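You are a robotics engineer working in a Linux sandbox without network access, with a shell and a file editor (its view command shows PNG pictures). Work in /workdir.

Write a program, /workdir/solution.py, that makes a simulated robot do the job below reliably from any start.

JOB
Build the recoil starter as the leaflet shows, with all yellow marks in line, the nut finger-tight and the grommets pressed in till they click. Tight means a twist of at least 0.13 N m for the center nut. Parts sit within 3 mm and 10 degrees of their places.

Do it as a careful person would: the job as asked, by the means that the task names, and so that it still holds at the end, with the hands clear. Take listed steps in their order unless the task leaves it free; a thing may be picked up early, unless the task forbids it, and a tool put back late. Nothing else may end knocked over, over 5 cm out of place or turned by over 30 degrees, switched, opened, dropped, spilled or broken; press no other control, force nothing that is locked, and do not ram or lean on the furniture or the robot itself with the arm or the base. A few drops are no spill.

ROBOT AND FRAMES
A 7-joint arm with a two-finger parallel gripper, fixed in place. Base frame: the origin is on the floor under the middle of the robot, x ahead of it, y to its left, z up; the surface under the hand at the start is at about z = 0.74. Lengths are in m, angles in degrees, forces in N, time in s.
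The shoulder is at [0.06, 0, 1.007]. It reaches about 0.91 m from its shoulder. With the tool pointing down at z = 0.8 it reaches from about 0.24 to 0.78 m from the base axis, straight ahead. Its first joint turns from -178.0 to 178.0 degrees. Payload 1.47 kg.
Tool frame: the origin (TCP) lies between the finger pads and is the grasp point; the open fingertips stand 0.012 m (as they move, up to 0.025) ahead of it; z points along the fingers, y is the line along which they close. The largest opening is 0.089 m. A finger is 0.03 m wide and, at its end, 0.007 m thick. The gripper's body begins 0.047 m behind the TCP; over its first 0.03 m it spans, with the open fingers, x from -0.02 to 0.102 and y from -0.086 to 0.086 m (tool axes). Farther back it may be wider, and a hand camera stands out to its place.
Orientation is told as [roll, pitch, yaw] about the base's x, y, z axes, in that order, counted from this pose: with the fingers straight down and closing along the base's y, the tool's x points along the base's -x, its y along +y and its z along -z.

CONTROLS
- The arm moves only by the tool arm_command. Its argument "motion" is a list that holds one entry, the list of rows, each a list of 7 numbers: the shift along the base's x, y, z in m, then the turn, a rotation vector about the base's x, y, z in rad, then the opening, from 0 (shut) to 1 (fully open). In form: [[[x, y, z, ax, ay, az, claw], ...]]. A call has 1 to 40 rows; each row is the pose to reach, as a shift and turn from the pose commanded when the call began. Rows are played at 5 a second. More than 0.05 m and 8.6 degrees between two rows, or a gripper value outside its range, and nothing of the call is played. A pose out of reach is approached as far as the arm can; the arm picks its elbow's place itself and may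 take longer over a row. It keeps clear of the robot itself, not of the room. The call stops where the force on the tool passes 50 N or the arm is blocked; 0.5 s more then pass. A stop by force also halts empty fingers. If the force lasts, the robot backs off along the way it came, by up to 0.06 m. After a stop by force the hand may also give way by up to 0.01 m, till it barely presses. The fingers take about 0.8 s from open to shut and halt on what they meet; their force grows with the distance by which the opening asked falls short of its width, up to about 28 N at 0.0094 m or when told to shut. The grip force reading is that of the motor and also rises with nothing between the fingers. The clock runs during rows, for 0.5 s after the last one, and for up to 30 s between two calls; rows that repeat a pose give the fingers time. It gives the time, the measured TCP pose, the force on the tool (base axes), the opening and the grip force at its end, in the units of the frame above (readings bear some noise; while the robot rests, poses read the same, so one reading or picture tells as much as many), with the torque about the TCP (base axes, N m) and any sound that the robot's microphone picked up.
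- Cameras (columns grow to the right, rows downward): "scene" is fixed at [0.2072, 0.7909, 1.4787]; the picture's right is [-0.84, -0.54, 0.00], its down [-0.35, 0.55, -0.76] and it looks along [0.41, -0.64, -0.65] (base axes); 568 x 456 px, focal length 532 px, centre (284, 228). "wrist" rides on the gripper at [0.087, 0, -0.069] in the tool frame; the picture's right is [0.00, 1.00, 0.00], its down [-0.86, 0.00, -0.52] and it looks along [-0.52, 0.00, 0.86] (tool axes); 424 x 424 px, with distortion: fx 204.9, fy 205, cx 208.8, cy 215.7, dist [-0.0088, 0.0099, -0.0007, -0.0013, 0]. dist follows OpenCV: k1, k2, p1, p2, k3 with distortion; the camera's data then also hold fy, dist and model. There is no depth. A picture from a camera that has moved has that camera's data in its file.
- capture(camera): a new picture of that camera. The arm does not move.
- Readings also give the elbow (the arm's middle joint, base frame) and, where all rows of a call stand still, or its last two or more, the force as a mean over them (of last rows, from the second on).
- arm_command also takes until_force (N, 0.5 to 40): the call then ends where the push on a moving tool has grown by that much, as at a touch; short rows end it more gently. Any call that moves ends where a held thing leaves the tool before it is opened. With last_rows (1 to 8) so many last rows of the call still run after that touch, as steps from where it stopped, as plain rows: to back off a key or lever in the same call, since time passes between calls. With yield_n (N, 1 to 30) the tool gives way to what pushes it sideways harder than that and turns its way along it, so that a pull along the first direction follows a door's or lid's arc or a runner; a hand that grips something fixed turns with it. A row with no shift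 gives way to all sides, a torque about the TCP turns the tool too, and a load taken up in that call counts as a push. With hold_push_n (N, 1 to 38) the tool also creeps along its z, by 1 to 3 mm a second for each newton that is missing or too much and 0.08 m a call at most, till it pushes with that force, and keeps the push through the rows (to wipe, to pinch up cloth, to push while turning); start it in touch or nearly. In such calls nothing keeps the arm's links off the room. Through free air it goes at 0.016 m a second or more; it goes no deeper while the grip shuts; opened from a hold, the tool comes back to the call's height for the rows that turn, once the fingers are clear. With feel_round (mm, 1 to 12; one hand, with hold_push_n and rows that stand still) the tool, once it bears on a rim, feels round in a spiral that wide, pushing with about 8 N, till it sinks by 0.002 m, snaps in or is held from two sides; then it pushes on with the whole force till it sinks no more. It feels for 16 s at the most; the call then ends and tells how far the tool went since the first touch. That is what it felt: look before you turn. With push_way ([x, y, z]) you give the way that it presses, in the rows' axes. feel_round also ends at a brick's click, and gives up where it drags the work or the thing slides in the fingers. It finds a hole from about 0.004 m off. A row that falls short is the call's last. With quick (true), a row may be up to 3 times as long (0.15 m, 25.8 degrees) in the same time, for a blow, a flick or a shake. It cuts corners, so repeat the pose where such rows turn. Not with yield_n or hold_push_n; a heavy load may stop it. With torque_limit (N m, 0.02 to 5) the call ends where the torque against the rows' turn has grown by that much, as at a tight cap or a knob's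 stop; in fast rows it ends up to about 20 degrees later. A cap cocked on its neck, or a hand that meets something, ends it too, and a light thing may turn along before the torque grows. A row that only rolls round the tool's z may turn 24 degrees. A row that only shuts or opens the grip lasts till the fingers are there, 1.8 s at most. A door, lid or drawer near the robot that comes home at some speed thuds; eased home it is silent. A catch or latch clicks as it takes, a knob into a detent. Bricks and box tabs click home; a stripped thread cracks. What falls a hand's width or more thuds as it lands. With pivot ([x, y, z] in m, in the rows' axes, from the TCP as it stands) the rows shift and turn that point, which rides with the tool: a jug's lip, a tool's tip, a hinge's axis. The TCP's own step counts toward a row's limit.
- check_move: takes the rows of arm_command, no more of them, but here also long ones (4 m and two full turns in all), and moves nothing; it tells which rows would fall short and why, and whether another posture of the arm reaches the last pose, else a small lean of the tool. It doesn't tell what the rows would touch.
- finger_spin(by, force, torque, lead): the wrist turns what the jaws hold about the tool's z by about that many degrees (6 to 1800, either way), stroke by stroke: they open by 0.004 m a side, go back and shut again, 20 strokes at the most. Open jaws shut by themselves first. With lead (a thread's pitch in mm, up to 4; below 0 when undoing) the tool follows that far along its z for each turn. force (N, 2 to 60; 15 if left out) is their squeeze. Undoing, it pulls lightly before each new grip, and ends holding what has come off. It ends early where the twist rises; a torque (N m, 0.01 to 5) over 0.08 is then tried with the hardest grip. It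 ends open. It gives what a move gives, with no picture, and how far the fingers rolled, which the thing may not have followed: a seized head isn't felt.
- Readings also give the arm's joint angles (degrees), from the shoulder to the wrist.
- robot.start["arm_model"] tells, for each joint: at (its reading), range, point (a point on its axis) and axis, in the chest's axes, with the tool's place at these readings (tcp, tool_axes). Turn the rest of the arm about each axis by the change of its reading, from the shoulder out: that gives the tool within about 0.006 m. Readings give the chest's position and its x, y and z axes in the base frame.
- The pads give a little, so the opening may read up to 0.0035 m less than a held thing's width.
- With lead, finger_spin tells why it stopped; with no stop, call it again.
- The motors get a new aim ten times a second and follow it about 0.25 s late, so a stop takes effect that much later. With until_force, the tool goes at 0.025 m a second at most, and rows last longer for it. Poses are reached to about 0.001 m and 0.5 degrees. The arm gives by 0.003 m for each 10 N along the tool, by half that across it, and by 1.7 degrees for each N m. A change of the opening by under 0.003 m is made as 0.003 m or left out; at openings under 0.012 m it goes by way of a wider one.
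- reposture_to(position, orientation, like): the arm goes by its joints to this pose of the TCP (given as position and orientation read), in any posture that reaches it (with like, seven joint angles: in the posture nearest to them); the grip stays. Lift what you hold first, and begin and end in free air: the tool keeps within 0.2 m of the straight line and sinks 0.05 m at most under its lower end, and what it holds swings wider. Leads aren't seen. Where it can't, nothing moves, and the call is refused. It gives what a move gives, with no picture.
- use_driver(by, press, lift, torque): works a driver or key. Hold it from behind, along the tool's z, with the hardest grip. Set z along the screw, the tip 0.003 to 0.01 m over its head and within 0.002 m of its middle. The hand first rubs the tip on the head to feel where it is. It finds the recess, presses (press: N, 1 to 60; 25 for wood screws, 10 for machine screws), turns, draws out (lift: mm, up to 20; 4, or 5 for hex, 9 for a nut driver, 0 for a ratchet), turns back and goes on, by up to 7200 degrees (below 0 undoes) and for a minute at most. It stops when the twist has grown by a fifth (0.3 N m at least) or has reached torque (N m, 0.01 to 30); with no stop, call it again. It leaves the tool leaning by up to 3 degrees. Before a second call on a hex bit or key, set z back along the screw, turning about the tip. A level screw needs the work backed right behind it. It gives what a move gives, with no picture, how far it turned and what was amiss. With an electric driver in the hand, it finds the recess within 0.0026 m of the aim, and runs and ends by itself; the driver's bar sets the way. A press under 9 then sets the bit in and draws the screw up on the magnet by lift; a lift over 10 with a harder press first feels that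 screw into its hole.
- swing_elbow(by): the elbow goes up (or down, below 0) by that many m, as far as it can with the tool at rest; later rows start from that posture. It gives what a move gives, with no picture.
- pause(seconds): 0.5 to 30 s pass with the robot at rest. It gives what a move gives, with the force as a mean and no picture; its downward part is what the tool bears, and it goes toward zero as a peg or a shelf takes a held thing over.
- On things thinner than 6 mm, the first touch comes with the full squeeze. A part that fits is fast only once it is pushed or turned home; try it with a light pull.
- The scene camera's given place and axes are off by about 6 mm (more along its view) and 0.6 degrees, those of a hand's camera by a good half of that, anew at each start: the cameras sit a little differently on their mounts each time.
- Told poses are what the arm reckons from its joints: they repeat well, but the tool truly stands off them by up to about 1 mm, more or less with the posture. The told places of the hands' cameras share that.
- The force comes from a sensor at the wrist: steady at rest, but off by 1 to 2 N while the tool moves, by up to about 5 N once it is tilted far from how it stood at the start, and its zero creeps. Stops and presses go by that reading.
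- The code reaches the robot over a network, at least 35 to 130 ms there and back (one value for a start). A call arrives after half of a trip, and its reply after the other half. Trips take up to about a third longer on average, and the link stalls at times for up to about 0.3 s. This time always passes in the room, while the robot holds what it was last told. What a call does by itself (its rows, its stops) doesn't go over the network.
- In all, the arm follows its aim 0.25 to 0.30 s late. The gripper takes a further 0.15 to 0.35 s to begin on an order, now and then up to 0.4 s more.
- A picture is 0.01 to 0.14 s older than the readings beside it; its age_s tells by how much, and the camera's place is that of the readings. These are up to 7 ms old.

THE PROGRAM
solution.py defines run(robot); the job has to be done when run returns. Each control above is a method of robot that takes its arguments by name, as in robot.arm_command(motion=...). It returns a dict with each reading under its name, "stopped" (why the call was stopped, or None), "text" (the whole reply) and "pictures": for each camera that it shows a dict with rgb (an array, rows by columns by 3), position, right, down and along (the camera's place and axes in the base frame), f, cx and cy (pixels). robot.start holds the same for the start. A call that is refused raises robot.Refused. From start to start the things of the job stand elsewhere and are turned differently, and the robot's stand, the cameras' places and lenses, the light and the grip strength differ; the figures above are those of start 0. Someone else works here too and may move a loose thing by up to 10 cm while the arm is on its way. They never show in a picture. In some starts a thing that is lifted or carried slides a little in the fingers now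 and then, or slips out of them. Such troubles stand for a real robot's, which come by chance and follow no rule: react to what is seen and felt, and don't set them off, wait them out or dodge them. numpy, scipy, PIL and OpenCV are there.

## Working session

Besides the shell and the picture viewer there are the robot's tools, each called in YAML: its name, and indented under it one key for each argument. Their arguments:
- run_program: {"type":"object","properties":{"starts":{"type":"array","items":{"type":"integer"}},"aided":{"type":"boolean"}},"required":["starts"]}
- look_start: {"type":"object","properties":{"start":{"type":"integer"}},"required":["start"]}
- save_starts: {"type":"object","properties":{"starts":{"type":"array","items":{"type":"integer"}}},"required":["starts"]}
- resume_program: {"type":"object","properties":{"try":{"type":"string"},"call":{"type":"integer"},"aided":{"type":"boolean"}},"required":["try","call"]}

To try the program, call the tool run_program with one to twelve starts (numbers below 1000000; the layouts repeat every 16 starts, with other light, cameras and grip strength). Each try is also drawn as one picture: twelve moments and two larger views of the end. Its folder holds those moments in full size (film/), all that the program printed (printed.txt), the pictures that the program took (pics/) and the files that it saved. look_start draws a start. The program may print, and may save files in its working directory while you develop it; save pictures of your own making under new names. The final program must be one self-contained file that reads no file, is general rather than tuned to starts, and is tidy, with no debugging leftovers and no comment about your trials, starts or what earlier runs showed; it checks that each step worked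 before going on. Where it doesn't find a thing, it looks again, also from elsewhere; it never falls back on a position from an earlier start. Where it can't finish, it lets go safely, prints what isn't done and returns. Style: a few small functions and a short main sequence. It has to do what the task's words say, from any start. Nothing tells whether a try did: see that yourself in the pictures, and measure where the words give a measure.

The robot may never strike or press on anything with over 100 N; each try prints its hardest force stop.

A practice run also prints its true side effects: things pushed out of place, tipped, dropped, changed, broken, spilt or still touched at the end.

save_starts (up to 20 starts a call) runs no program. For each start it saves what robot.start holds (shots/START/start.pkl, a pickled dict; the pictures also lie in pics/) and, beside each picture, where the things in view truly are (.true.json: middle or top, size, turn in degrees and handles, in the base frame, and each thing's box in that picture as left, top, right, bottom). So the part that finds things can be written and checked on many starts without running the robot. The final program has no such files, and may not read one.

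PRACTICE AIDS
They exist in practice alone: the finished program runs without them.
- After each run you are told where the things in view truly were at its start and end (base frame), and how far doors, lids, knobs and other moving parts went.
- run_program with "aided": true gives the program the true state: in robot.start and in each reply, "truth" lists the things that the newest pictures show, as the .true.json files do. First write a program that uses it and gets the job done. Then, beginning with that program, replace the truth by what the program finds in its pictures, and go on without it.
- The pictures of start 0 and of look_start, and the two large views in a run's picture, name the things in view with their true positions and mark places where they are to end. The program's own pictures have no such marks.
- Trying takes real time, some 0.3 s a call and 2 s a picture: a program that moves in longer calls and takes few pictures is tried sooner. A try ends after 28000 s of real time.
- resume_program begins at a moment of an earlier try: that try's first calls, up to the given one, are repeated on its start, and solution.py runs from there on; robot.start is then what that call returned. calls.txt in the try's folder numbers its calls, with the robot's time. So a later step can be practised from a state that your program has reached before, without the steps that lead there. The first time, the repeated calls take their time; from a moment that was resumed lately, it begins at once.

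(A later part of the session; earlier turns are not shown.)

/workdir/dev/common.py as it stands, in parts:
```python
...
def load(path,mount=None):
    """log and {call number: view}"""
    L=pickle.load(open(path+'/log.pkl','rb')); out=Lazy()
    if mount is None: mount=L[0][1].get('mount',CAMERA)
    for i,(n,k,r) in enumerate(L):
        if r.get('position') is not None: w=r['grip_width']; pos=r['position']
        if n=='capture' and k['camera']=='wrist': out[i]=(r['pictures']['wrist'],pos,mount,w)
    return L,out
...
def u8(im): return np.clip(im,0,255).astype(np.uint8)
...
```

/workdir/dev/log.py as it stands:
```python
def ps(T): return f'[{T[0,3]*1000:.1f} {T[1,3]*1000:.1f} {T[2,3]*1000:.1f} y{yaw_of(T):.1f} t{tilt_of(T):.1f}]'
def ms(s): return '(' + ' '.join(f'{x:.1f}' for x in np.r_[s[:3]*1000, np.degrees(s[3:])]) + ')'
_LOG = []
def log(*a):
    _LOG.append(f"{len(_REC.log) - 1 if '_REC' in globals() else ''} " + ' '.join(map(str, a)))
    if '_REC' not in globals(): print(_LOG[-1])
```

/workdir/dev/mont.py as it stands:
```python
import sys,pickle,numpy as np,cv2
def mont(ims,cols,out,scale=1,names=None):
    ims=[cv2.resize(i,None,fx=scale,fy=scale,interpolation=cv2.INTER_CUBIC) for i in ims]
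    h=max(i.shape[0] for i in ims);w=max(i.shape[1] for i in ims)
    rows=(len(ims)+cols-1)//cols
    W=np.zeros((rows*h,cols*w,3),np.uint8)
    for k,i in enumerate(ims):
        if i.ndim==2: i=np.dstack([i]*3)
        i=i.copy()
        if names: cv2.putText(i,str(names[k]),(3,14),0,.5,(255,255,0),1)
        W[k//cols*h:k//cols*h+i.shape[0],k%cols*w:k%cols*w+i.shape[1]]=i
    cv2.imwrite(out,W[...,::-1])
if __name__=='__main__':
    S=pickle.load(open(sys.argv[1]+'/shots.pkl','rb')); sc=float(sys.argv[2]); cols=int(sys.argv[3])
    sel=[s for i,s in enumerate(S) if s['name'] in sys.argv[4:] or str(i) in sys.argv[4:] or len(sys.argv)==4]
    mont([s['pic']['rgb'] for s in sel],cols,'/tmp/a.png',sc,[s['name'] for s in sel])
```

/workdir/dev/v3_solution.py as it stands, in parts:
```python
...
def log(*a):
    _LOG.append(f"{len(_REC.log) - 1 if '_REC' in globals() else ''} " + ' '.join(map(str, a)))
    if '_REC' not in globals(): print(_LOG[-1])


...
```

```bash
cd /workdir; cat dev/rep.py; cat dev/common.py; ls runs | tail -8; python3 dev/rep.py '017_*' '!!|TRUE|stray|right' | cut -c1-220 | head -150
```

```text
import sys,glob,re
for r in sorted(glob.glob('/workdir/runs/'+sys.argv[1])):
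    B=open(r+'/notes.txt').read().split('\n'); out=[]; show=False
    for l in B:
        if re.search(sys.argv[2] if len(sys.argv)>2 else r'!!|TRUE|stray|right|changes|CRASH|Error|line \d',l): out.append(re.sub(r'(\d{3})\.\d',r'\1',l).replace('0.7','.7').replace('  ',' ')[:170])
    print('#',r[-11:]); print('\n'.join(out))
import pickle,glob,sys
for f in sorted(glob.glob('/workdir/dev/p[0-9]_*.py'))+['/workdir/dev/log.py']: exec(compile(open(f).read(),f,'exec'))
sys.path.insert(0,'/workdir/dev')
from mont import mont
def overlay(v,shape,pose,half=40,k=6,gain=1.3):
    c=v.project(pose[:3,3]); x0,y0=np.round(c-half).astype(int)
    im=cv2.getRectSubPix(v.image*np.where(v.clear,1,.6)[...,None].astype(np.float32),(2*half,2*half),(x0+half-.5,y0+half-.5))
    im=np.clip(cv2.resize(im,None,fx=k,fy=k,interpolation=cv2.INTER_CUBIC)*gain,0,255).astype(np.uint8)
    if shape is not None:
        t=trace(shape,pose,v,1.5); ok=(t[3]>.3)&(abs(misses(t,pose,v))<.6)
        for q,o in zip((v.project(apply(pose,t[0]))-[x0,y0]+.5)*k,ok): cv2.circle(im,(int(q[0]),int(q[1])),1,(0,255,0) if o else (255,0,255),-1)
    return im
class Lazy(dict):
    def __getitem__(s,i):
        p,pos,mount,w=dict.__getitem__(s,i); v=View({**p,'rgb':cv2.imdecode(p['png'],1)})
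        return v.mount(frame(pos,v.camera[:3,:3]@CAMERA[:3,:3].T),mount,w)
def load(path,mount=None):
    """log and {call number: view}"""
    L=pickle.load(open(path+'/log.pkl','rb')); out=Lazy()
    if mount is None: mount=L[0][1].get('mount',CAMERA)
    for i,(n,k,r) in enumerate(L):
        if r.get('position') is not None: w=r['grip_width']; pos=r['position']
        if n=='capture' and k['camera']=='wrist': out[i]=(r['pictures']['wrist'],pos,mount,w)
    return L,out
def things(r):
    T=r['truth']; return T['things'] if isinstance(T,dict) else T
def u8(im): return np.clip(im,0,255).astype(np.uint8)
PARTS=[CASSETTE,PULLEY,PAWL,SPRING,RETAINER,WASHER,NUT,GROMMET]
def true_pose(t):
    part=[p for p in PARTS if p.name==t['name']][0]
    yaw=t['yaw']+(90 if part is PAWL else -90); p=np.array([*t['centre'][:2],t['foot_top_z'][0]])
    if t['tilt']>5: p[2]=t['centre'][2]
    off={CASSETTE.name:-.0045,PAWL.name:-.011}.get(part.name,0)
    return part,level(p+turn('z',yaw)@[off,0,0],yaw)
015_start85
016_start85
017_start90
017_start91
017_start92
017_start93
017_start94
017_start95
# 017_start90
60 !! lost [737 326 871 y38.2 t146] 0.034 None
63 !! the arm hook [737 326 901 y38.2 t146] 0.054 None
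69  TRUE [.785, 0.414, .752]t0
73  stray [785 414 739 y154 t0.1] 0.99
134 !! lost [662 162 827 y29.9 t179] 0.0036 None
137 !! the arm hook [662 162 857 y29.9 t179] 0.0224 None
145  TRUE [0.596, 0.189, .782]t0 [0.608, -0.14, .745]t0 [0.668, 0.17, .785]t90
153  stray [655 169 783 y-20.0 t87.3] .75
163  right [672 183 804 y70.0 t180] -> [150 466 765 y79.0 t105] part [142 483 741 y-15.8 t12.3]
169 !! something is in the way of the fingers at the starter pawl [672 182 857 y70.0 t179] 0.0428 None
177  TRUE [0.596, 0.189, .782]t0 [0.608, -0.14, .745]t0 [0.668, 0.17, .785]t90
185  stray [607 60.6 733 y83.1 t38.5] 0.03
193  stray [686 209 739 y-86.9 t80.0] 0.12
201  stray [704 172 738 y-116 t66.2] 0.15
209  stray [655 169 783 y-19.8 t88.3] .72
219  right [668 172 805 y130 t180] -> [151 461 762 y79.0 t105] part [144 485 762 y-41.9 t60.3]
227 !! the starter pawl was missed [667 172 835 y130 t179] 0.0308 None
237  TRUE [0.598, 0.183, .782]t0 [0.608, -0.14, .745]t0 [0.671, 0.174, .783]t90
245  stray [596 79.7 753 y-64.9 t63.2] 0.02
253  stray [604 173 778 y98.1 t78.3] 0.33
261  stray [685 204 735 y106 t98.4] 0.1
269  stray [660 179 783 y-49.0 t85.9] .74
279  right [679 183 803 y50.0 t180] -> [150 464 765 y79.0 t105] part [141 482 744 y-9.1 t14.2]
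285 !! something is in the way of the fingers at the starter pawl [680 183 840 y50.3 t179] 0.0472 None
293  TRUE [0.598, 0.184, .782]t0 [0.608, -0.14, .745]t0 [0.671, 0.174, .783]t90
301  stray [597 79.6 750 y-52.0 t51.5] 0.03
309  stray [598 194 775 y-81.2 t32.4] 0.38
317  stray [680 226 739 y-63.5 t101] 0.13
325  stray [660 179 783 y-49.4 t89.5] .74
337  right [679 184 803 y50.0 t180] -> [150 465 765 y79.0 t105] part [141 482 745 y-9.4 t17.3]
343 !! something is in the way of the fingers at the starter pawl [680 184 840 y50.0 t179] 0.0448 None
351  TRUE [0.599, 0.183, .782]t0 [0.608, -0.14, .745]t0 [0.671, 0.174, .783]t90
359  stray [621 80.4 747 y-64.4 t45.1] 0.03
367  stray [591 193 782 y-84.4 t106] 0.39
375  stray [688 206 740 y109 t99.9] 0.11
383  stray [660 179 783 y-49.1 t90.0] .74
393  right [680 184 803 y50.0 t180] -> [150 465 765 y79.0 t105] part [141 481 745 y-9.2 t17.5]
399 !! something is in the way of the fingers at the starter pawl [680 184 840 y49.9 t179] 0.0448 None
407  TRUE [0.599, 0.183, .782]t0 [0.608, -0.14, .745]t0 [0.671, 0.174, .783]t90
415  stray [609 64.8 741 y78.3 t29.4] 0.06
423  stray [598 194 774 y-81.3 t33.7] 0.37
431  stray [688 207 742 y126 t85.6] 0.11
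439  stray [660 179 783 y-49.2 t89.2] .75
449  right [669 179 803 y-50.0 t180] -> [152 489 770 y79.0 t145] part [156 471 758 y80.0 t89.0]
455 !! something is in the way of the fingers at the starter pawl [670 178 842 y-50.0 t179] 0.0164 None
463  TRUE [0.599, 0.183, .782]t0 [0.608, -0.14, .745]t0 [0.671, 0.174, .783]t90
471  stray [610 80.6 760 y-75.5 t107] 0.02
479  stray [603 194 783 y-86.8 t85.3] 0.34
487  stray [682 221 741 y-77.2 t73.6] 0.12
495  stray [660 179 783 y-49.5 t89.4] .75
505  right [680 184 803 y50.0 t180] -> [150 465 765 y79.0 t105] part [141 481 745 y-8.3 t17.2]
511 !! something is in the way of the fingers at the starter pawl [680 183 840 y50.0 t180] 0.0452 None
# 017_start91
35 !! lost [639 199 851 y-0.4 t179] 0.0445 None
38 !! the arm hook [639 199 882 y-0.4 t180] 0.0644 None
44  TRUE [.793, 0.105, .75]t0
52  stray [791 110 740 y-72.6 t1.4] 0.88
54 !! the spring cassette can't be gripped as it lies [786 95.1 877 y68.5 t163] 0.064 None
60  TRUE [.793, 0.105, .75]t0
68  stray [726 42.5 762 y-145 t125] 0.04
76  stray [730 108 790 y5.7 t82.2] 0.15
84  stray [656 90.1 791 y-3.4 t104] 0.18
92  stray [791 110 739 y-72.5 t1.5] 0.89
94 !! the spring cassette can't be gripped as it lies [787 93.0 878 y68.0 t163] 0.064 None
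100  TRUE [.793, 0.105, .75]t0
108  stray [730 41.2 757 y55.5 t93.2] 0.04
116  stray [716 106 804 y-10.8 t88.0] 0.15
124  stray [660 87.6 797 y-5.2 t105] 0.18
132  stray [791 110 740 y-72.6 t1.5] 0.87
142  right [800 107 762 y10.0 t170] -> [155 488 763 y79.0 t171] part [148 481 740 y-3.6 t1.1]
148 !! something is in the way of the fingers at the spring cassette [800 107 804 y9.9 t169] 0.0728 None
154  TRUE [.793, 0.105, .75]t0
162  stray [726 19.3 759 y109 t127] 0.03
170  stray [743 109 790 y-83.7 t80.6] 0.16
178  stray [660 87.9 797 y-8.3 t104] 0.18
186  stray [791 110 739 y-72.4 t1.5] 0.9
196  right [799 108 762 y25.0 t170] -> [155 488 763 y79.0 t170] part [149 482 740 y-18.4 t1.4]
202 !! something is in the way of the fingers at the spring cassette [799 108 801 y25.1 t169] 0.076 None
208  TRUE [.793, 0.105, .75]t0
216  stray [713 41.3 761 y26.5 t106] 0.04
224  stray [726 108 796 y-112 t8.7] 0.14
232  stray [660 88.4 796 y-5.9 t104] 0.18
240  stray [791 110 740 y-72.8 t1.8] 0.87
250  right [801 106 762 y5.0 t170] -> [155 489 762 y79.0 t171] part [148 480 740 y1.2 t.7]
256 !! something is in the way of the fingers at the spring cassette [802 106 800 y5.0 t168] 0.0728 None
262  TRUE [.793, 0.105, .75]t0
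270  stray [718 44.7 764 y-88.4 t105] 0.04
278  stray [726 108 795 y-135 t80.3] 0.14
286  stray [739 160 820 y119 t140] 0.16
294  stray [791 110 740 y-72.7 t2.3] 0.88
304  right [798 108 762 y30.0 t170] -> [154 487 762 y79.0 t171] part [149 482 740 y-23.6 t1.4]
310 !! something is in the way of the fingers at the spring cassette [799 108 801 y30.1 t169] 0.0728 None
316  TRUE [.793, 0.105, .75]t0
324  stray [718 46.6 761 y-93.3 t92.9] 0.04
332  stray [832 139 758 y-17.0 t71.8] 0.27
340  stray [744 103 798 y86.3 t144] 0.15
348  stray [791 110 740 y-72.7 t2.2] 0.86
358  right [793 109 766 y-35.0 t160] -> [150 481 766 y79.0 t162] part [149 477 740 y41.3 t.7]
364 !! something is in the way of the fingers at the spring cassette [795 110 806 y-34.7 t159] 0.0633 None
# 017_start92
35 !! lost [728 37.5 852 y-13.5 t179] 0.044 None
38 !! the arm hook [728 37.8 882 y-13.5 t179] 0.0639 None
44  TRUE [.742, -0.001, .75]t0
52  stray [746 -2.4 739 y145 t0.2] 0.84
137 !! lost [661 162 827 y30.1 t179] 0.0032 None
140 !! the arm hook [662 162 857 y30.1 t179] 0.0224 None
148  TRUE [0.596, 0.189, .782]t0 [0.647, -0.141, .745]t0 [0.647, 0.153, .783]t90
156  stray [640 162 783 y-79.1 t86.7] 0.69
166  right [659 156 804 y20.0 t180] -> [150 464 765 y79.0 t105] part [141 482 744 y-9.8 t14.9]
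172 !! something is in the way of the fingers at the starter pawl [660 157 840 y19.9 t179] 0.0449 None
180  TRUE [0.597, 0.189, .782]t0 [0.647, -0.141, .745]t0 [0.648, 0.153, .783]t90
188  stray [647 32.8 741 y-10.6 t160] 0.0
196  stray [689 124 747 y-149 t86.7] 0.13
204  stray [637 202 752 y-76.1 t71.5] 0.1
212  stray [641 163 783 y-79.0 t86.1] 0.68
222  right [661 155 803 y10.0 t180] -> [150 464 764 y79.0 t105] part [142 481 741 y-7.2 t11.1]
228 !! something is in the way of the fingers at the starter pawl [661 154 841 y9.9 t179] 0.0467 None
236  TRUE [0.597, 0.189, .782]t0 [0.647, -0.141, .745]t0 [0.648, 0.153, .783]t90
244  stray [654 9.2 740 y58.1 t9.7] 0.0
252  stray [689 124 746 y-149 t88.2] 0.12
260  stray [645 206 752 y-68.9 t142] 0.09
268  stray [641 163 783 y-78.8 t86.8] 0.67
278  right [661 152 803 y-5.0 t180] -> [150 464 767 y79.0 t105] part [143 480 742 y-1.8 t19.6]
284 !! something is in the way of the fingers at the starter pawl [661 152 840 y-5.0 t179] 0.0473 None
292  TRUE [0.597, 0.188, .782]t0 [0.647, -0.141, .745]t0 [0.648, 0.153, .783]t90
300  stray [640 32.8 736 y-66.9 t53.4] 0.0
308  stray [694 115 747 y-153 t105] 0.14
316  stray [639 172 761 y79.3 t104] 0.13
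324  stray [641 163 782 y-78.5 t87.7] 0.66
334  right [650 153 803 y35.0 t180] -> [150 461 760 y79.0 t105] part [141 483 753 y-13.2 t26.6]
340 !! something is in the way of the fingers at the starter pawl [650 153 841 y34.9 t180] 0.0461 None
348  TRUE [0.597, 0.188, .782]t0 [0.647, -0.141, .745]t0 [0.648, 0.153, .783]t90
356  stray [649 33.4 743 y-69.0 t129] 0.0
364  stray [689 124 747 y-150 t87.1] 0.12
372  stray [632 199 737 y-4.5 t145] 0.09
380  stray [641 162 783 y-78.7 t87.4] 0.67
392  right [650 153 803 y-15.0 t180] -> [149 461 760 y79.0 t105] part [145 479 744 y1.1 t28.6]
398 !! something is in the way of the fingers at the starter pawl [651 153 840 y-14.9 t179] 0.0428 None
406  TRUE [0.597, 0.188, .782]t0 [0.647, -0.141, .745]t0 [0.648, 0.153, .783]t90
414  stray [652 43.7 735 y-57.7 t33.2] 0.0
422  stray [689 124 746 y-150 t86.1] 0.12
430  stray [645 207 755 y-61.2 t107] 0.09
438  stray [641 163 783 y-78.4 t85.5] 0.67
448  right [650 153 803 y40.0 t180] -> [150 461 760 y79.0 t105] part [141 483 754 y-15.4 t30.1]
454 !! something is in the way of the fingers at the starter pawl [650 153 841 y40.0 t179] 0.0423 None
462  TRUE [0.597, 0.188, .782]t0 [0.647, -0.141, .745]t0 [0.648, 0.153, .783]t90
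470  stray [651 34.4 746 y-61.8 t151] 0.0
478  stray [694 116 747 y-153 t107] 0.11
486  stray [639 173 760 y74.4 t113] 0.11
```

```bash
cd /workdir; cat > /tmp/a.py <<'E'
exec(open('/workdir/dev/common.py').read())
L,V=load('runs/017_start91')
for i in range(140,150): print(i,L[i][0],{k:(v if k!='motion' else len(v[0])) for k,v in L[i][1].items()},L[i][2].get('position'),L[i][2].get('grip_width'),L[i][2].get('ft_force'),L[i][2].get('ft_torque'),L[i][2].get('stopped'))
ims=[u8(V[i].image) for i in V if 124<i<=132]
print([i for i in V if 124<i<=132])
cv2.imwrite('/tmp/a.png',np.vstack([np.hstack(ims[:2]),np.hstack(ims[2:4])])[...,::-1])
E
timeout 100 python3 /tmp/a.py; python3 dev/rep.py '017_start94' '!!|TRUE|right' | cut -c1-220 | head -40;  python3 dev/rep.py '017_start93' '!!|TRUE|right' | cut -c1-220 | head -40
```

```text
140 capture {'camera': 'wrist'} None None None None None
141 arm_command {'motion': 11} [0.4608, -0.3485, 0.944] 0.0887 [0.0, 0.0, -0.3] [-0.05, 0.0, 0.02] None
142 capture {'camera': 'wrist'} None None None None None
143 arm_command {'motion': 22} [0.8005, 0.1076, 0.8497] 0.076 [-0.4, 0.4, -0.3] [-0.05, -0.06, 0.0] None
144 arm_command {'motion': 14, 'until_force': 5} [0.8003, 0.1073, 0.7926] 0.076 [-0.3, 0.2, -0.2] [-0.03, -0.05, 0.01] None
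145 arm_command {'motion': 3} [0.8003, 0.1073, 0.7927] 0.076 [-0.2, 0.2, -0.3] [-0.03, -0.04, 0.01] None
146 arm_command {'motion': 8, 'until_force': 5} [0.801, 0.1073, 0.7742] 0.076 [-1.3, 0.8, 0.9] [-0.1, -0.17, 0.0] stopped in row 6: the force on the tool changed by as much as was asked; the commanded pose now lies on the row's line, as far along as the tool got
147 arm_command {'motion': 3} [0.8001, 0.1073, 0.774] 0.0728 [-0.2, 0.4, -0.3] [-0.06, -0.04, 0.0] None
148 arm_command {'motion': 6} [0.8006, 0.107, 0.8043] 0.0728 [-0.4, -0.1, -0.2] [0.02, -0.07, 0.01] None
149 arm_command {'motion': 17} [0.4452, 0.3351, 0.9444] 0.0887 [-0.2, 0.1, -0.2] [0.01, -0.05, -0.01] None
[126, 128, 130, 132]
# 017_start94
60 !! lost [690 320 870 y11.8 t163] 0.0329 None
63 !! the arm hook [690 321 900 y11.8 t163] 0.0527 None
69  TRUE [.705, 0.401, .752]t0
112 !! lost [607 114 857 y-45.9 t179] 0.0031 None
115 !! the arm hook [607 114 887 y-45.9 t179] 0.0223 None
123  TRUE [0.563, 0.064, .745]t0 [0.595, -0.116, .745]t0 [0.647, 0.058, .745]t0
244 !! lost [639 200 852 y21.3 t179] 0.0167 None
247 !! the arm hook [639 200 882 y21.3 t179] 0.0369 None
253  TRUE [0.64, 0.2, .795]t0
353 !! lost [649 96.4 863 y13.3 t179] 0.0081 None
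356 !! the arm hook [649 96.3 893 y13.3 t179] 0.0267 None
362  TRUE [0.535, -0.045, .755]t0 [0.594, 0.12, .777]t0 [0.624, 0.079, .749]t180
380  right [623 90.4 765 y90.0 t180] -> [150 467 766 y79.1 t105] part [151 472 752 y-39.4 t102]
386 !! something is in the way of the fingers at the mounting grommet [623 90.3 801 y89.9 t179] 0.0264 None
392  TRUE [0.535, -0.045, .755]t0 [0.594, 0.12, .777]t0 [0.624, 0.079, .749]t180
436  right [631 72.3 765 y-40.0 t180] -> [150 467 766 y79.1 t105] part [150 472 754 y124 t107]
442 !! something is in the way of the fingers at the mounting grommet [631 72.0 801 y-40.1 t180] 0.0285 None
448  TRUE [0.535, -0.045, .755]t0 [0.594, 0.12, .777]t0 [0.624, 0.079, .749]t180
490  right [632 85.6 765 y35.0 t180] -> [150 467 766 y79.1 t105] part [151 472 753 y166 t107]
496 !! something is in the way of the fingers at the mounting grommet [632 85.6 801 y35.0 t179] 0.0288 None
502  TRUE [0.535, -0.045, .755]t0 [0.594, 0.12, .777]t0 [0.624, 0.079, .749]t180
546  right [624 91.0 767 y90.0 t180] -> [150 467 766 y79.1 t105] part [151 472 753 y-52.2 t104]
552 !! something is in the way of the fingers at the mounting grommet [624 90.6 802 y90.2 t180] 0.0264 None
558  TRUE [0.535, -0.045, .755]t0 [0.594, 0.12, .777]t0 [0.624, 0.079, .749]t180
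602  right [633 79.3 764 y0.0 t180] -> [150 467 766 y79.1 t105] part [151 472 753 y-173 t106]
608 !! something is in the way of the fingers at the mounting grommet [633 79.4 801 y0.1 t179] 0.0257 None
614  TRUE [0.535, -0.045, .755]t0 [0.594, 0.12, .777]t0 [0.624, 0.079, .749]t180
658  right [615 87.2 765 y135 t180] -> [150 467 766 y79.1 t105] part [151 472 752 y-170 t101]
665 !! something is in the way of the fingers at the mounting grommet [615 88.0 801 y134 t179] 0.0264 None
671  TRUE [0.535, -0.045, .755]t0 [0.594, 0.12, .777]t0 [0.624, 0.079, .749]t180
715  right [630 87.8 765 y50.0 t180] -> [150 467 766 y79.1 t105] part [151 472 753 y-6.3 t106]
721 !! something is in the way of the fingers at the mounting grommet [630 87.7 802 y49.6 t179] 0.026 None
# 017_start93
35 !! lost [639 199 852 y0.2 t179] 0.0445 None
38 !! the arm hook [639 199 882 y0.2 t179] 0.0645 None
44  TRUE [.742, 0.167, .758]t0
60 !! something is in the way of the fingers at the spring cassette [736 162 825 y-136 t179] 0.0628 None
67  TRUE [.742, 0.167, .758]t0
91 !! something is in the way of the fingers at the spring cassette [737 162 825 y-136 t180] 0.0628 None
99  TRUE [.742, 0.167, .758]t0
125  right [741 165 766 y-40.0 t180] -> [382 370 760 y48.9 t178] part [384 366 740 y132 t1.1]
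144  TRUE [0.388, 0.379, .75]t0
216 !! the starter pawl is not where it was seen [621 -24.3 829 y-26.6 t179] 0.0215 None
224  TRUE [0.594, 0.061, .745]t0 [0.595, -0.142, .745]t0 [0.675, 0.019, .745]t0
266 !! lost [604 185 857 y-82.8 t179] 0.0015 None
269 !! the arm hook [604 185 887 y-82.8 t179] 0.0225 None
277  TRUE [0.569, 0.17, .78]t93 [0.594, 0.061, .745]t0 [0.595, -0.142, .745]t0
295  right [568 171 796 y115 t180] -> [371 358 760 y48.9 t105] part [389 360 756 y137 t34.2]
301 !! something is in the way of the fingers at the starter pawl [568 171 831 y114 t179] 0.0405 None
309  TRUE [0.569, 0.17, .78]t93 [0.594, 0.061, .745]t0 [0.595, -0.142, .745]t0
351  right [558 177 795 y145 t180] -> [374 360 764 y48.9 t105] part [387 359 743 y130 t18.5]
371  TRUE [0.381, 0.363, .745]t0 [0.594, 0.061, .745]t0 [0.595, -0.142, .745]t0
475 !! lost [634 263 854 y14.6 t179] 0.01 None
478 !! the arm hook [634 262 884 y14.6 t179] 0.03 None
484  TRUE [0.618, 0.347, .744]t0
650 !! lost [592 278 843 y25.3 t179] 0.0075 None
653 !! the arm hook [592 278 873 y25.3 t179] 0.0267 None
659  TRUE [0.49, 0.245, .748]t56 [0.594, 0.12, .777]t0 [.732, 0.2, .777]t0
711  right [483 250 766 y140 t180] -> [373 361 766 y48.9 t105] part [378 362 744 y30.1 t61.1]
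730  TRUE [0.373, 0.367, .749]t180 [0.594, 0.12, .777]t0 [.732, 0.2, .777]t0
739  right [371 377 765 y95.0 t180] -> [372 359 766 y48.9 t105] part [376 362 753 y142 t106]
748 !! the arm stopped in row 17: the arm was blocked (forearm on something outside); the commanded pose is now the measured one [373 357 829 y50.1 t105] 0.0267 None
754  TRUE [0.344, 0.337, .748]t56 [0.594, 0.12, .777]t0 [.732, 0.2, .777]t0
808  right [347 334 768 y-30.0 t180] -> [418 -312 767 y-41.1 t126] part [429 -321 742 y-50.9 t0.1]
827  TRUE [0.43, -0.321, .749]t0 [0.594, 0.12, .777]t0 [.732, 0.2, .777]t0
```

View /tmp/a.png

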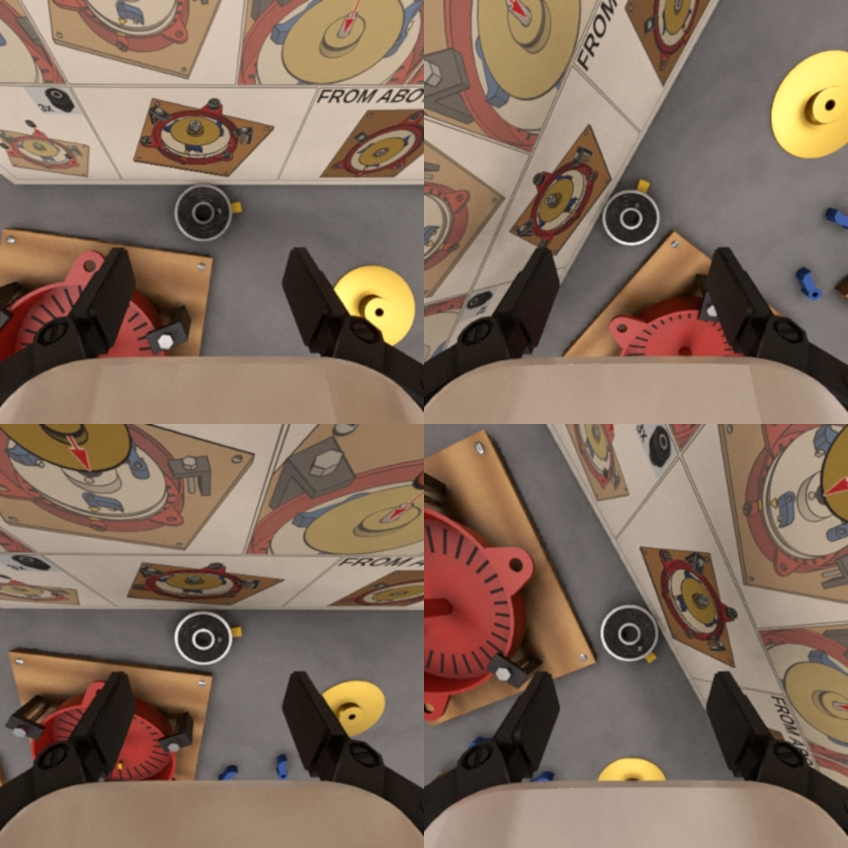

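```bash
cd /workdir; ls runs | cut -c1-3 | sort | uniq -c | tr '\n' ' '; cat > /tmp/a.py <<'E'
import pickle,glob,numpy as np
for f in sorted(glob.glob('/workdir/runs/0*/log.pkl')):
    n=int(f.split('/')[-2][:3])
    if n>10: continue
    L=pickle.load(open(f,'rb'))
    prev=None
    for i,(nm,k,r) in enumerate(L):
        if r.get('stopped') and ('left' in r['stopped'] or 'slip' in r['stopped']):
            j=i-1
            while j>0 and not (L[j][0]=='arm_command' and len(L[j][1]['motion'][0])==3 and np.abs(np.array(L[j][1]['motion'][0])[:,:6]).max()<1e-9): j-=1
            print(f.split('/')[-2],i,'rows',len(k['motion'][0]) if 'motion' in k else nm,r['stopped'][:60],'at',r['position'],'grip at',L[j][2]['position'],'w',L[j][2]['grip_width'],'dt',round(r['time_s']-L[j][2]['time_s'],1),r.get('heard'))
E
timeout 500 python3 /tmp/a.py
```

```text
      1 002       1 003       1 004       1 005       1 006       8 007      12 008      12 009      12 010      10 011       1 012       1 013       1 014       1 015       1 016       6 017 008_start47 33 rows 15 stopped in row 5: the held thing left the tool; the commande at [0.7041, 0.0395, 0.8526] grip at [0.7182, 0.0039, 0.7639] w 0.056 dt 3.6 None
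009_start48 213 rows 16 stopped in row 11: the held thing left the tool; the command at [0.5835, 0.081, 0.8627] grip at [0.5347, -0.0953, 0.7811] w 0.0179 dt 4.7 thud
009_start53 34 rows 14 stopped in row 12: the held thing left the tool; the command at [0.6413, 0.198, 0.8517] grip at [0.7532, 0.0455, 0.7641] w 0.0559 dt 4.8 None
010_start65 53 rows 17 stopped in row 8: the held thing left the tool; the commande at [0.6738, 0.3389, 0.8688] grip at [0.6771, 0.4461, 0.7815] w 0.0439 dt 4.0 thud
010_start65 238 rows 24 stopped in row 7: the held thing left the tool; the commande at [0.5841, -0.0528, 0.8629] grip at [0.5349, -0.0954, 0.7815] w 0.018 dt 3.6 None
010_start77 34 rows 15 stopped in row 14: the held thing left the tool; the command at [0.6406, 0.2, 0.849] grip at [0.7213, 0.0163, 0.7643] w 0.0561 dt 5.3 None
```

```bash
cd /workdir; cat > /tmp/a.py <<'E'
exec(open('/workdir/dev/common.py').read())
L,V=load('runs/017_start93')
for i in list(range(351,364))+list(range(711,724))+list(range(739,750)):
    r=L[i][2]
    if L[i][0]!='capture': print(i,len(L[i][1].get('motion',[[]])[0]),r.get('position'),r.get('orientation'),np.round(r.get('joint angles')).astype(int).tolist(),r.get('elbow'),(r.get('stopped') or '')[:30])
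print(L[0][2]['arm_model'])
E
timeout 100 python3 /tmp/a.py; ls runs/017_start93; tail -c 1500 runs/017_start93/printed.txt
```

```text
352 22 [0.5806, 0.0949, 0.8645] [0.1, 5.2, -63.4] [40, 22, -34, 109, 21, 55, -122] [0.1959, 0.074, 1.2611] 
353 6 [0.5581, 0.1776, 0.8496] [0.0, 0.2, -35.0] [47, 22, -30, 112, 14, 50, -135] [0.1821, 0.0938, 1.262] 
354 7 [0.5586, 0.1771, 0.8256] [0.0, 0.2, -35.1] [46, 24, -29, 113, 16, 47, -136] [0.191, 0.0999, 1.2552] 
355 3 [0.5586, 0.1771, 0.8257] [0.0, 0.2, -35.1] [46, 24, -29, 113, 16, 47, -136] [0.191, 0.0999, 1.2552] 
356 8 [0.5589, 0.1782, 0.7986] [0.4, 0.1, -35.1] [45, 27, -27, 114, 18, 43, -138] [0.2017, 0.1069, 1.246] 
357 3 [0.56, 0.1802, 0.7999] [0.7, -0.3, -35.0] [45, 27, -27, 114, 18, 42, -138] [0.201, 0.1071, 1.2468] 
358 6 [0.5579, 0.1782, 0.8104] [0.0, -0.1, -35.0] [45, 26, -27, 114, 16, 44, -137] [0.1961, 0.103, 1.2511] 
359 4 [0.5606, 0.1803, 0.8147] [0.5, -0.1, -35.0] [45, 26, -27, 113, 17, 44, -137] [0.1961, 0.102, 1.251] 
360 28 [0.3744, 0.3604, 0.7906] [-0.1, 75.0, -131.3] [-19, 96, 57, 149, -18, -84, -81] [0.347, -0.0501, 0.9459] 
361 9 [0.3761, 0.3611, 0.7926] [1.1, 75.3, -130.2] [-28, 110, 61, 150, -18, -79, -98] [0.3169, -0.082, 0.882] stopped in row 2: the arm was 
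362 3 [0.3763, 0.3609, 0.7928] [1.0, 75.3, -130.2] [-28, 110, 61, 150, -18, -79, -98] [0.3179, -0.082, 0.882] 
363 6 [0.376, 0.3603, 0.8224] [1.1, 75.3, -130.2] [-24, 101, 65, 153, -13, -83, -91] [0.3391, -0.069, 0.928] 
712 22 [0.5204, 0.1863, 0.8614] [0.0, 4.1, -61.6] [23, 13, -2, 119, 6, 49, -102] [0.1689, 0.0442, 1.281] 
713 5 [0.4826, 0.2506, 0.8502] [-0.1, 0.2, -40.2] [28, 13, 3, 121, -1, 46, -109] [0.1619, 0.0572, 1.281] 
714 13 [0.4831, 0.2505, 0.7964] [-0.1, 0.2, -40.2] [28, 19, 3, 123, -1, 38, -108] [0.188, 0.0701, 1.2671] 
715 3 [0.4832, 0.2506, 0.7965] [-0.1, 0.2, -40.2] [28, 19, 3, 123, -1, 38, -108] [0.188, 0.0701, 1.2671] 
716 9 [0.4829, 0.25, 0.7659] [0.0, -0.3, -39.7] [28, 23, 3, 124, -2, 33, -108] [0.2019, 0.078, 1.2561] 
717 3 [0.4836, 0.2508, 0.7658] [0.0, -0.3, -39.7] [28, 23, 3, 124, -2, 33, -108] [0.2031, 0.0781, 1.2559] 
718 6 [0.4829, 0.2499, 0.781] [0.0, -0.3, -39.7] [28, 21, 3, 124, -2, 35, -108] [0.1949, 0.074, 1.2621] 
719 28 [0.3737, 0.3622, 0.7907] [-0.5, 75.0, -131.5] [-17, 94, 56, 149, -18, -85, -78] [0.3511, -0.0421, 0.9571] 
720 8 [0.3731, 0.364, 0.7918] [-1.6, 75.6, -132.2] [-27, 110, 61, 150, -19, -79, -97] [0.3178, -0.0808, 0.883] stopped in row 3: the arm was 
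721 3 [0.3732, 0.3637, 0.7918] [-1.5, 75.6, -132.2] [-27, 110, 61, 150, -19, -79, -97] [0.3178, -0.0808, 0.883] 
722 6 [0.373, 0.364, 0.8218] [-1.5, 75.6, -132.1] [-23, 101, 64, 152, -13, -83, -90] [0.339, -0.0662, 0.929] 
723 14 [0.6399, 0.1991, 0.92] [0.0, 0.1, -160.9] [29, 31, -14, 84, 8, 66, -5] [0.2349, 0.0842, 1.233] 
740 5 [0.3714, 0.3768, 0.8497] [-0.1, 0.0, -85.2] [-18, 40, 76, 119, -46, 59, -13] [0.2631, -0.0099, 1.225] 
741 13 [0.3714, 0.3768, 0.7955] [-0.1, 0.0, -85.1] [-12, 43, 67, 120, -52, 54, -10] [0.2798, 0.0031, 1.207] 
742 3 [0.3714, 0.3767, 0.7956] [-0.1, 0.0, -85.1] [-12, 43, 67, 120, -52, 54, -10] [0.2798, 0.0031, 1.207] 
743 9 [0.3716, 0.3768, 0.7648] [-0.1, 0.0, -85.1] [-9, 46, 64, 120, -56, 51, -7] [0.2929, 0.0091, 1.192] 
744 3 [0.3715, 0.3768, 0.7649] [-0.1, 0.0, -84.6] [-9, 46, 64, 120, -56, 51, -8] [0.2929, 0.0091, 1.192] 
745 6 [0.3715, 0.3771, 0.7798] [-0.1, 0.0, -84.6] [-11, 45, 66, 120, -54, 52, -9] [0.287, 0.0062, 1.199] 
746 18 [0.3735, 0.3568, 0.8] [1.6, 74.7, -129.9] [24, 58, 23, 148, -6, -95, -23] [0.302, 0.1289, 1.123] stopped in row 17: the arm was
747 3 [0.3736, 0.3568, 0.7999] [1.6, 74.7, -129.9] [24, 58, 23, 148, -6, -95, -23] [0.302, 0.1289, 1.123] 
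748 6 [0.3739, 0.3575, 0.8299] [1.6, 74.7, -129.9] [22, 51, 26, 152, -3, -92, -22] [0.289, 0.1189, 1.155] 
749 9 [0.4459, 0.3349, 0.9442] [0.0, 34.1, -139.0] [51, -6, -11, 143, -5, 9, 3] [0.079, 0.008, 1.3041] 
{'at': [32.48, 1.01, 2.62, 106.0, -0.07, 73.05, -144.83], 'range': [[-175.0, 175.0], [-116.0, 118.0], [-175.0, 175.0], [-3.0, 181.0], [-175.0, 175.0], [-95.0, 178.0], [-175.0, 175.0]], 'point': [[0.06, 0.0, 0.0], [0.06, 0.0, 0.0], [0.0644, 0.0028, 0.293], [0.1073, 0.033, 0.292], [0.3938, 0.2343, 0.2659], [0.3938, 0.2343, 0.2659], [0.4559, 0.278, 0.1688]], 'axis': [[0.0, 0.0, 1.0], [-0.5371, 0.8435, 0.0], [0.0149, 0.0095, 0.9998], [-0.575, 0.8182, 0.0008], [0.7822, 0.55, -0.2926], [-0.5753, 0.8179, -0.0004], [-0.0006, -0.001, -1.0]], 'slides': [False, False, False, False, False, False, False], 'tcp': [0.4558, 0.2778, 0.019], 'tool_axes': [[-1.0, 0.0008, 0.0006], [0.0008, 1.0, -0.001], [-0.0006, -0.001, -1.0]]}
calls.txt
film
film.png
log.pkl
notes.txt
pics
printed.txt
solution.py
spring cassette: the arm hook
spring cassette: something is in the way of the fingers at the spring cassette
spring cassette: something is in the way of the fingers at the spring cassette
starter pawl: the starter pawl is not where it was seen
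starter pawl: the arm hook
starter pawl: something is in the way of the fingers at the starter pawl
friction spring: the arm hook
mounting grommet: the arm hook
mounting grommet: the arm stopped in row 17: the arm was blocked (forearm on something outside); the commanded pose is now the measured one
The recoil starter is built.
```

```bash
cd /workdir; python3 dev/rep.py '017_start95' '!!|TRUE|right|mess|stray' | cut -c1-220 | head -20; cat > /tmp/a.py <<'E'
exec(open('/workdir/dev/common.py').read())
L,V=load('runs/017_start94')
ks=[i for i in V if 369<i<=380]
print(ks)
ims=[u8(V[i].image) for i in ks[-5:]]
sc=u8(L[0][2]['pictures']['scene']['rgb']); sc=cv2.resize(sc,(424,424))
cv2.imwrite('/tmp/a.png',np.vstack([np.hstack(ims[:3]),np.hstack(ims[3:5]+[sc])])[...,::-1])
E
timeout 100 python3 /tmp/a.py
```

```text
# 017_start95
60 !! lost [643 202 867 y44.9 t164] 0.0331 None
63 !! the arm hook [643 202 897 y44.9 t164] 0.0533 None
69  TRUE [0.664, 0.262, .795]t18
77  stray [665 264 783 y172 t17.9] 0.91
87  mess [1007, 1006, 1006, 1006, 1005, 1005, 1004, 1004, 1004, 1003, 82, 1002, 1002, 1002, 1001, 1001, 63, 1002, 1002, 1002, 1003, 1003, 1004, 1004, 1004, 1005, 1005, 49
87  right [663 260 826 y70.0 t160] -> [155 489 783 y79.0 t177] part [153 480 740 y-177 t0.4]
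103  TRUE [0.452, 0.48, 0.012]t0
111  stray [683 392 752 y-58.6 t47.6] 0.02
119  stray [642 359 789 y103 t52.6] 0.12
127  stray [748 297 748 y171 t54.7] 0.06
135  stray [620 453 788 y172 t50.6] 0.12
143  stray [155 471 746 y100 t51.0] 0.07
153  TRUE [0.452, 0.48, 0.012]t0
171 !! no loose rope pulley was found [459 -348 943 y-41.3 t146] 0.0887 None
177  TRUE [0.452, 0.48, 0.012]t0
185  stray [684 395 752 y-63.6 t41.5] 0.01
193  stray [637 357 781 y93.7 t52.7] 0.15
201  stray [723 314 733 y-9.3 t50.4] 0.06
209  stray [620 455 789 y176 t50.8] 0.11
[370, 372, 374, 376, 378, 380]
```

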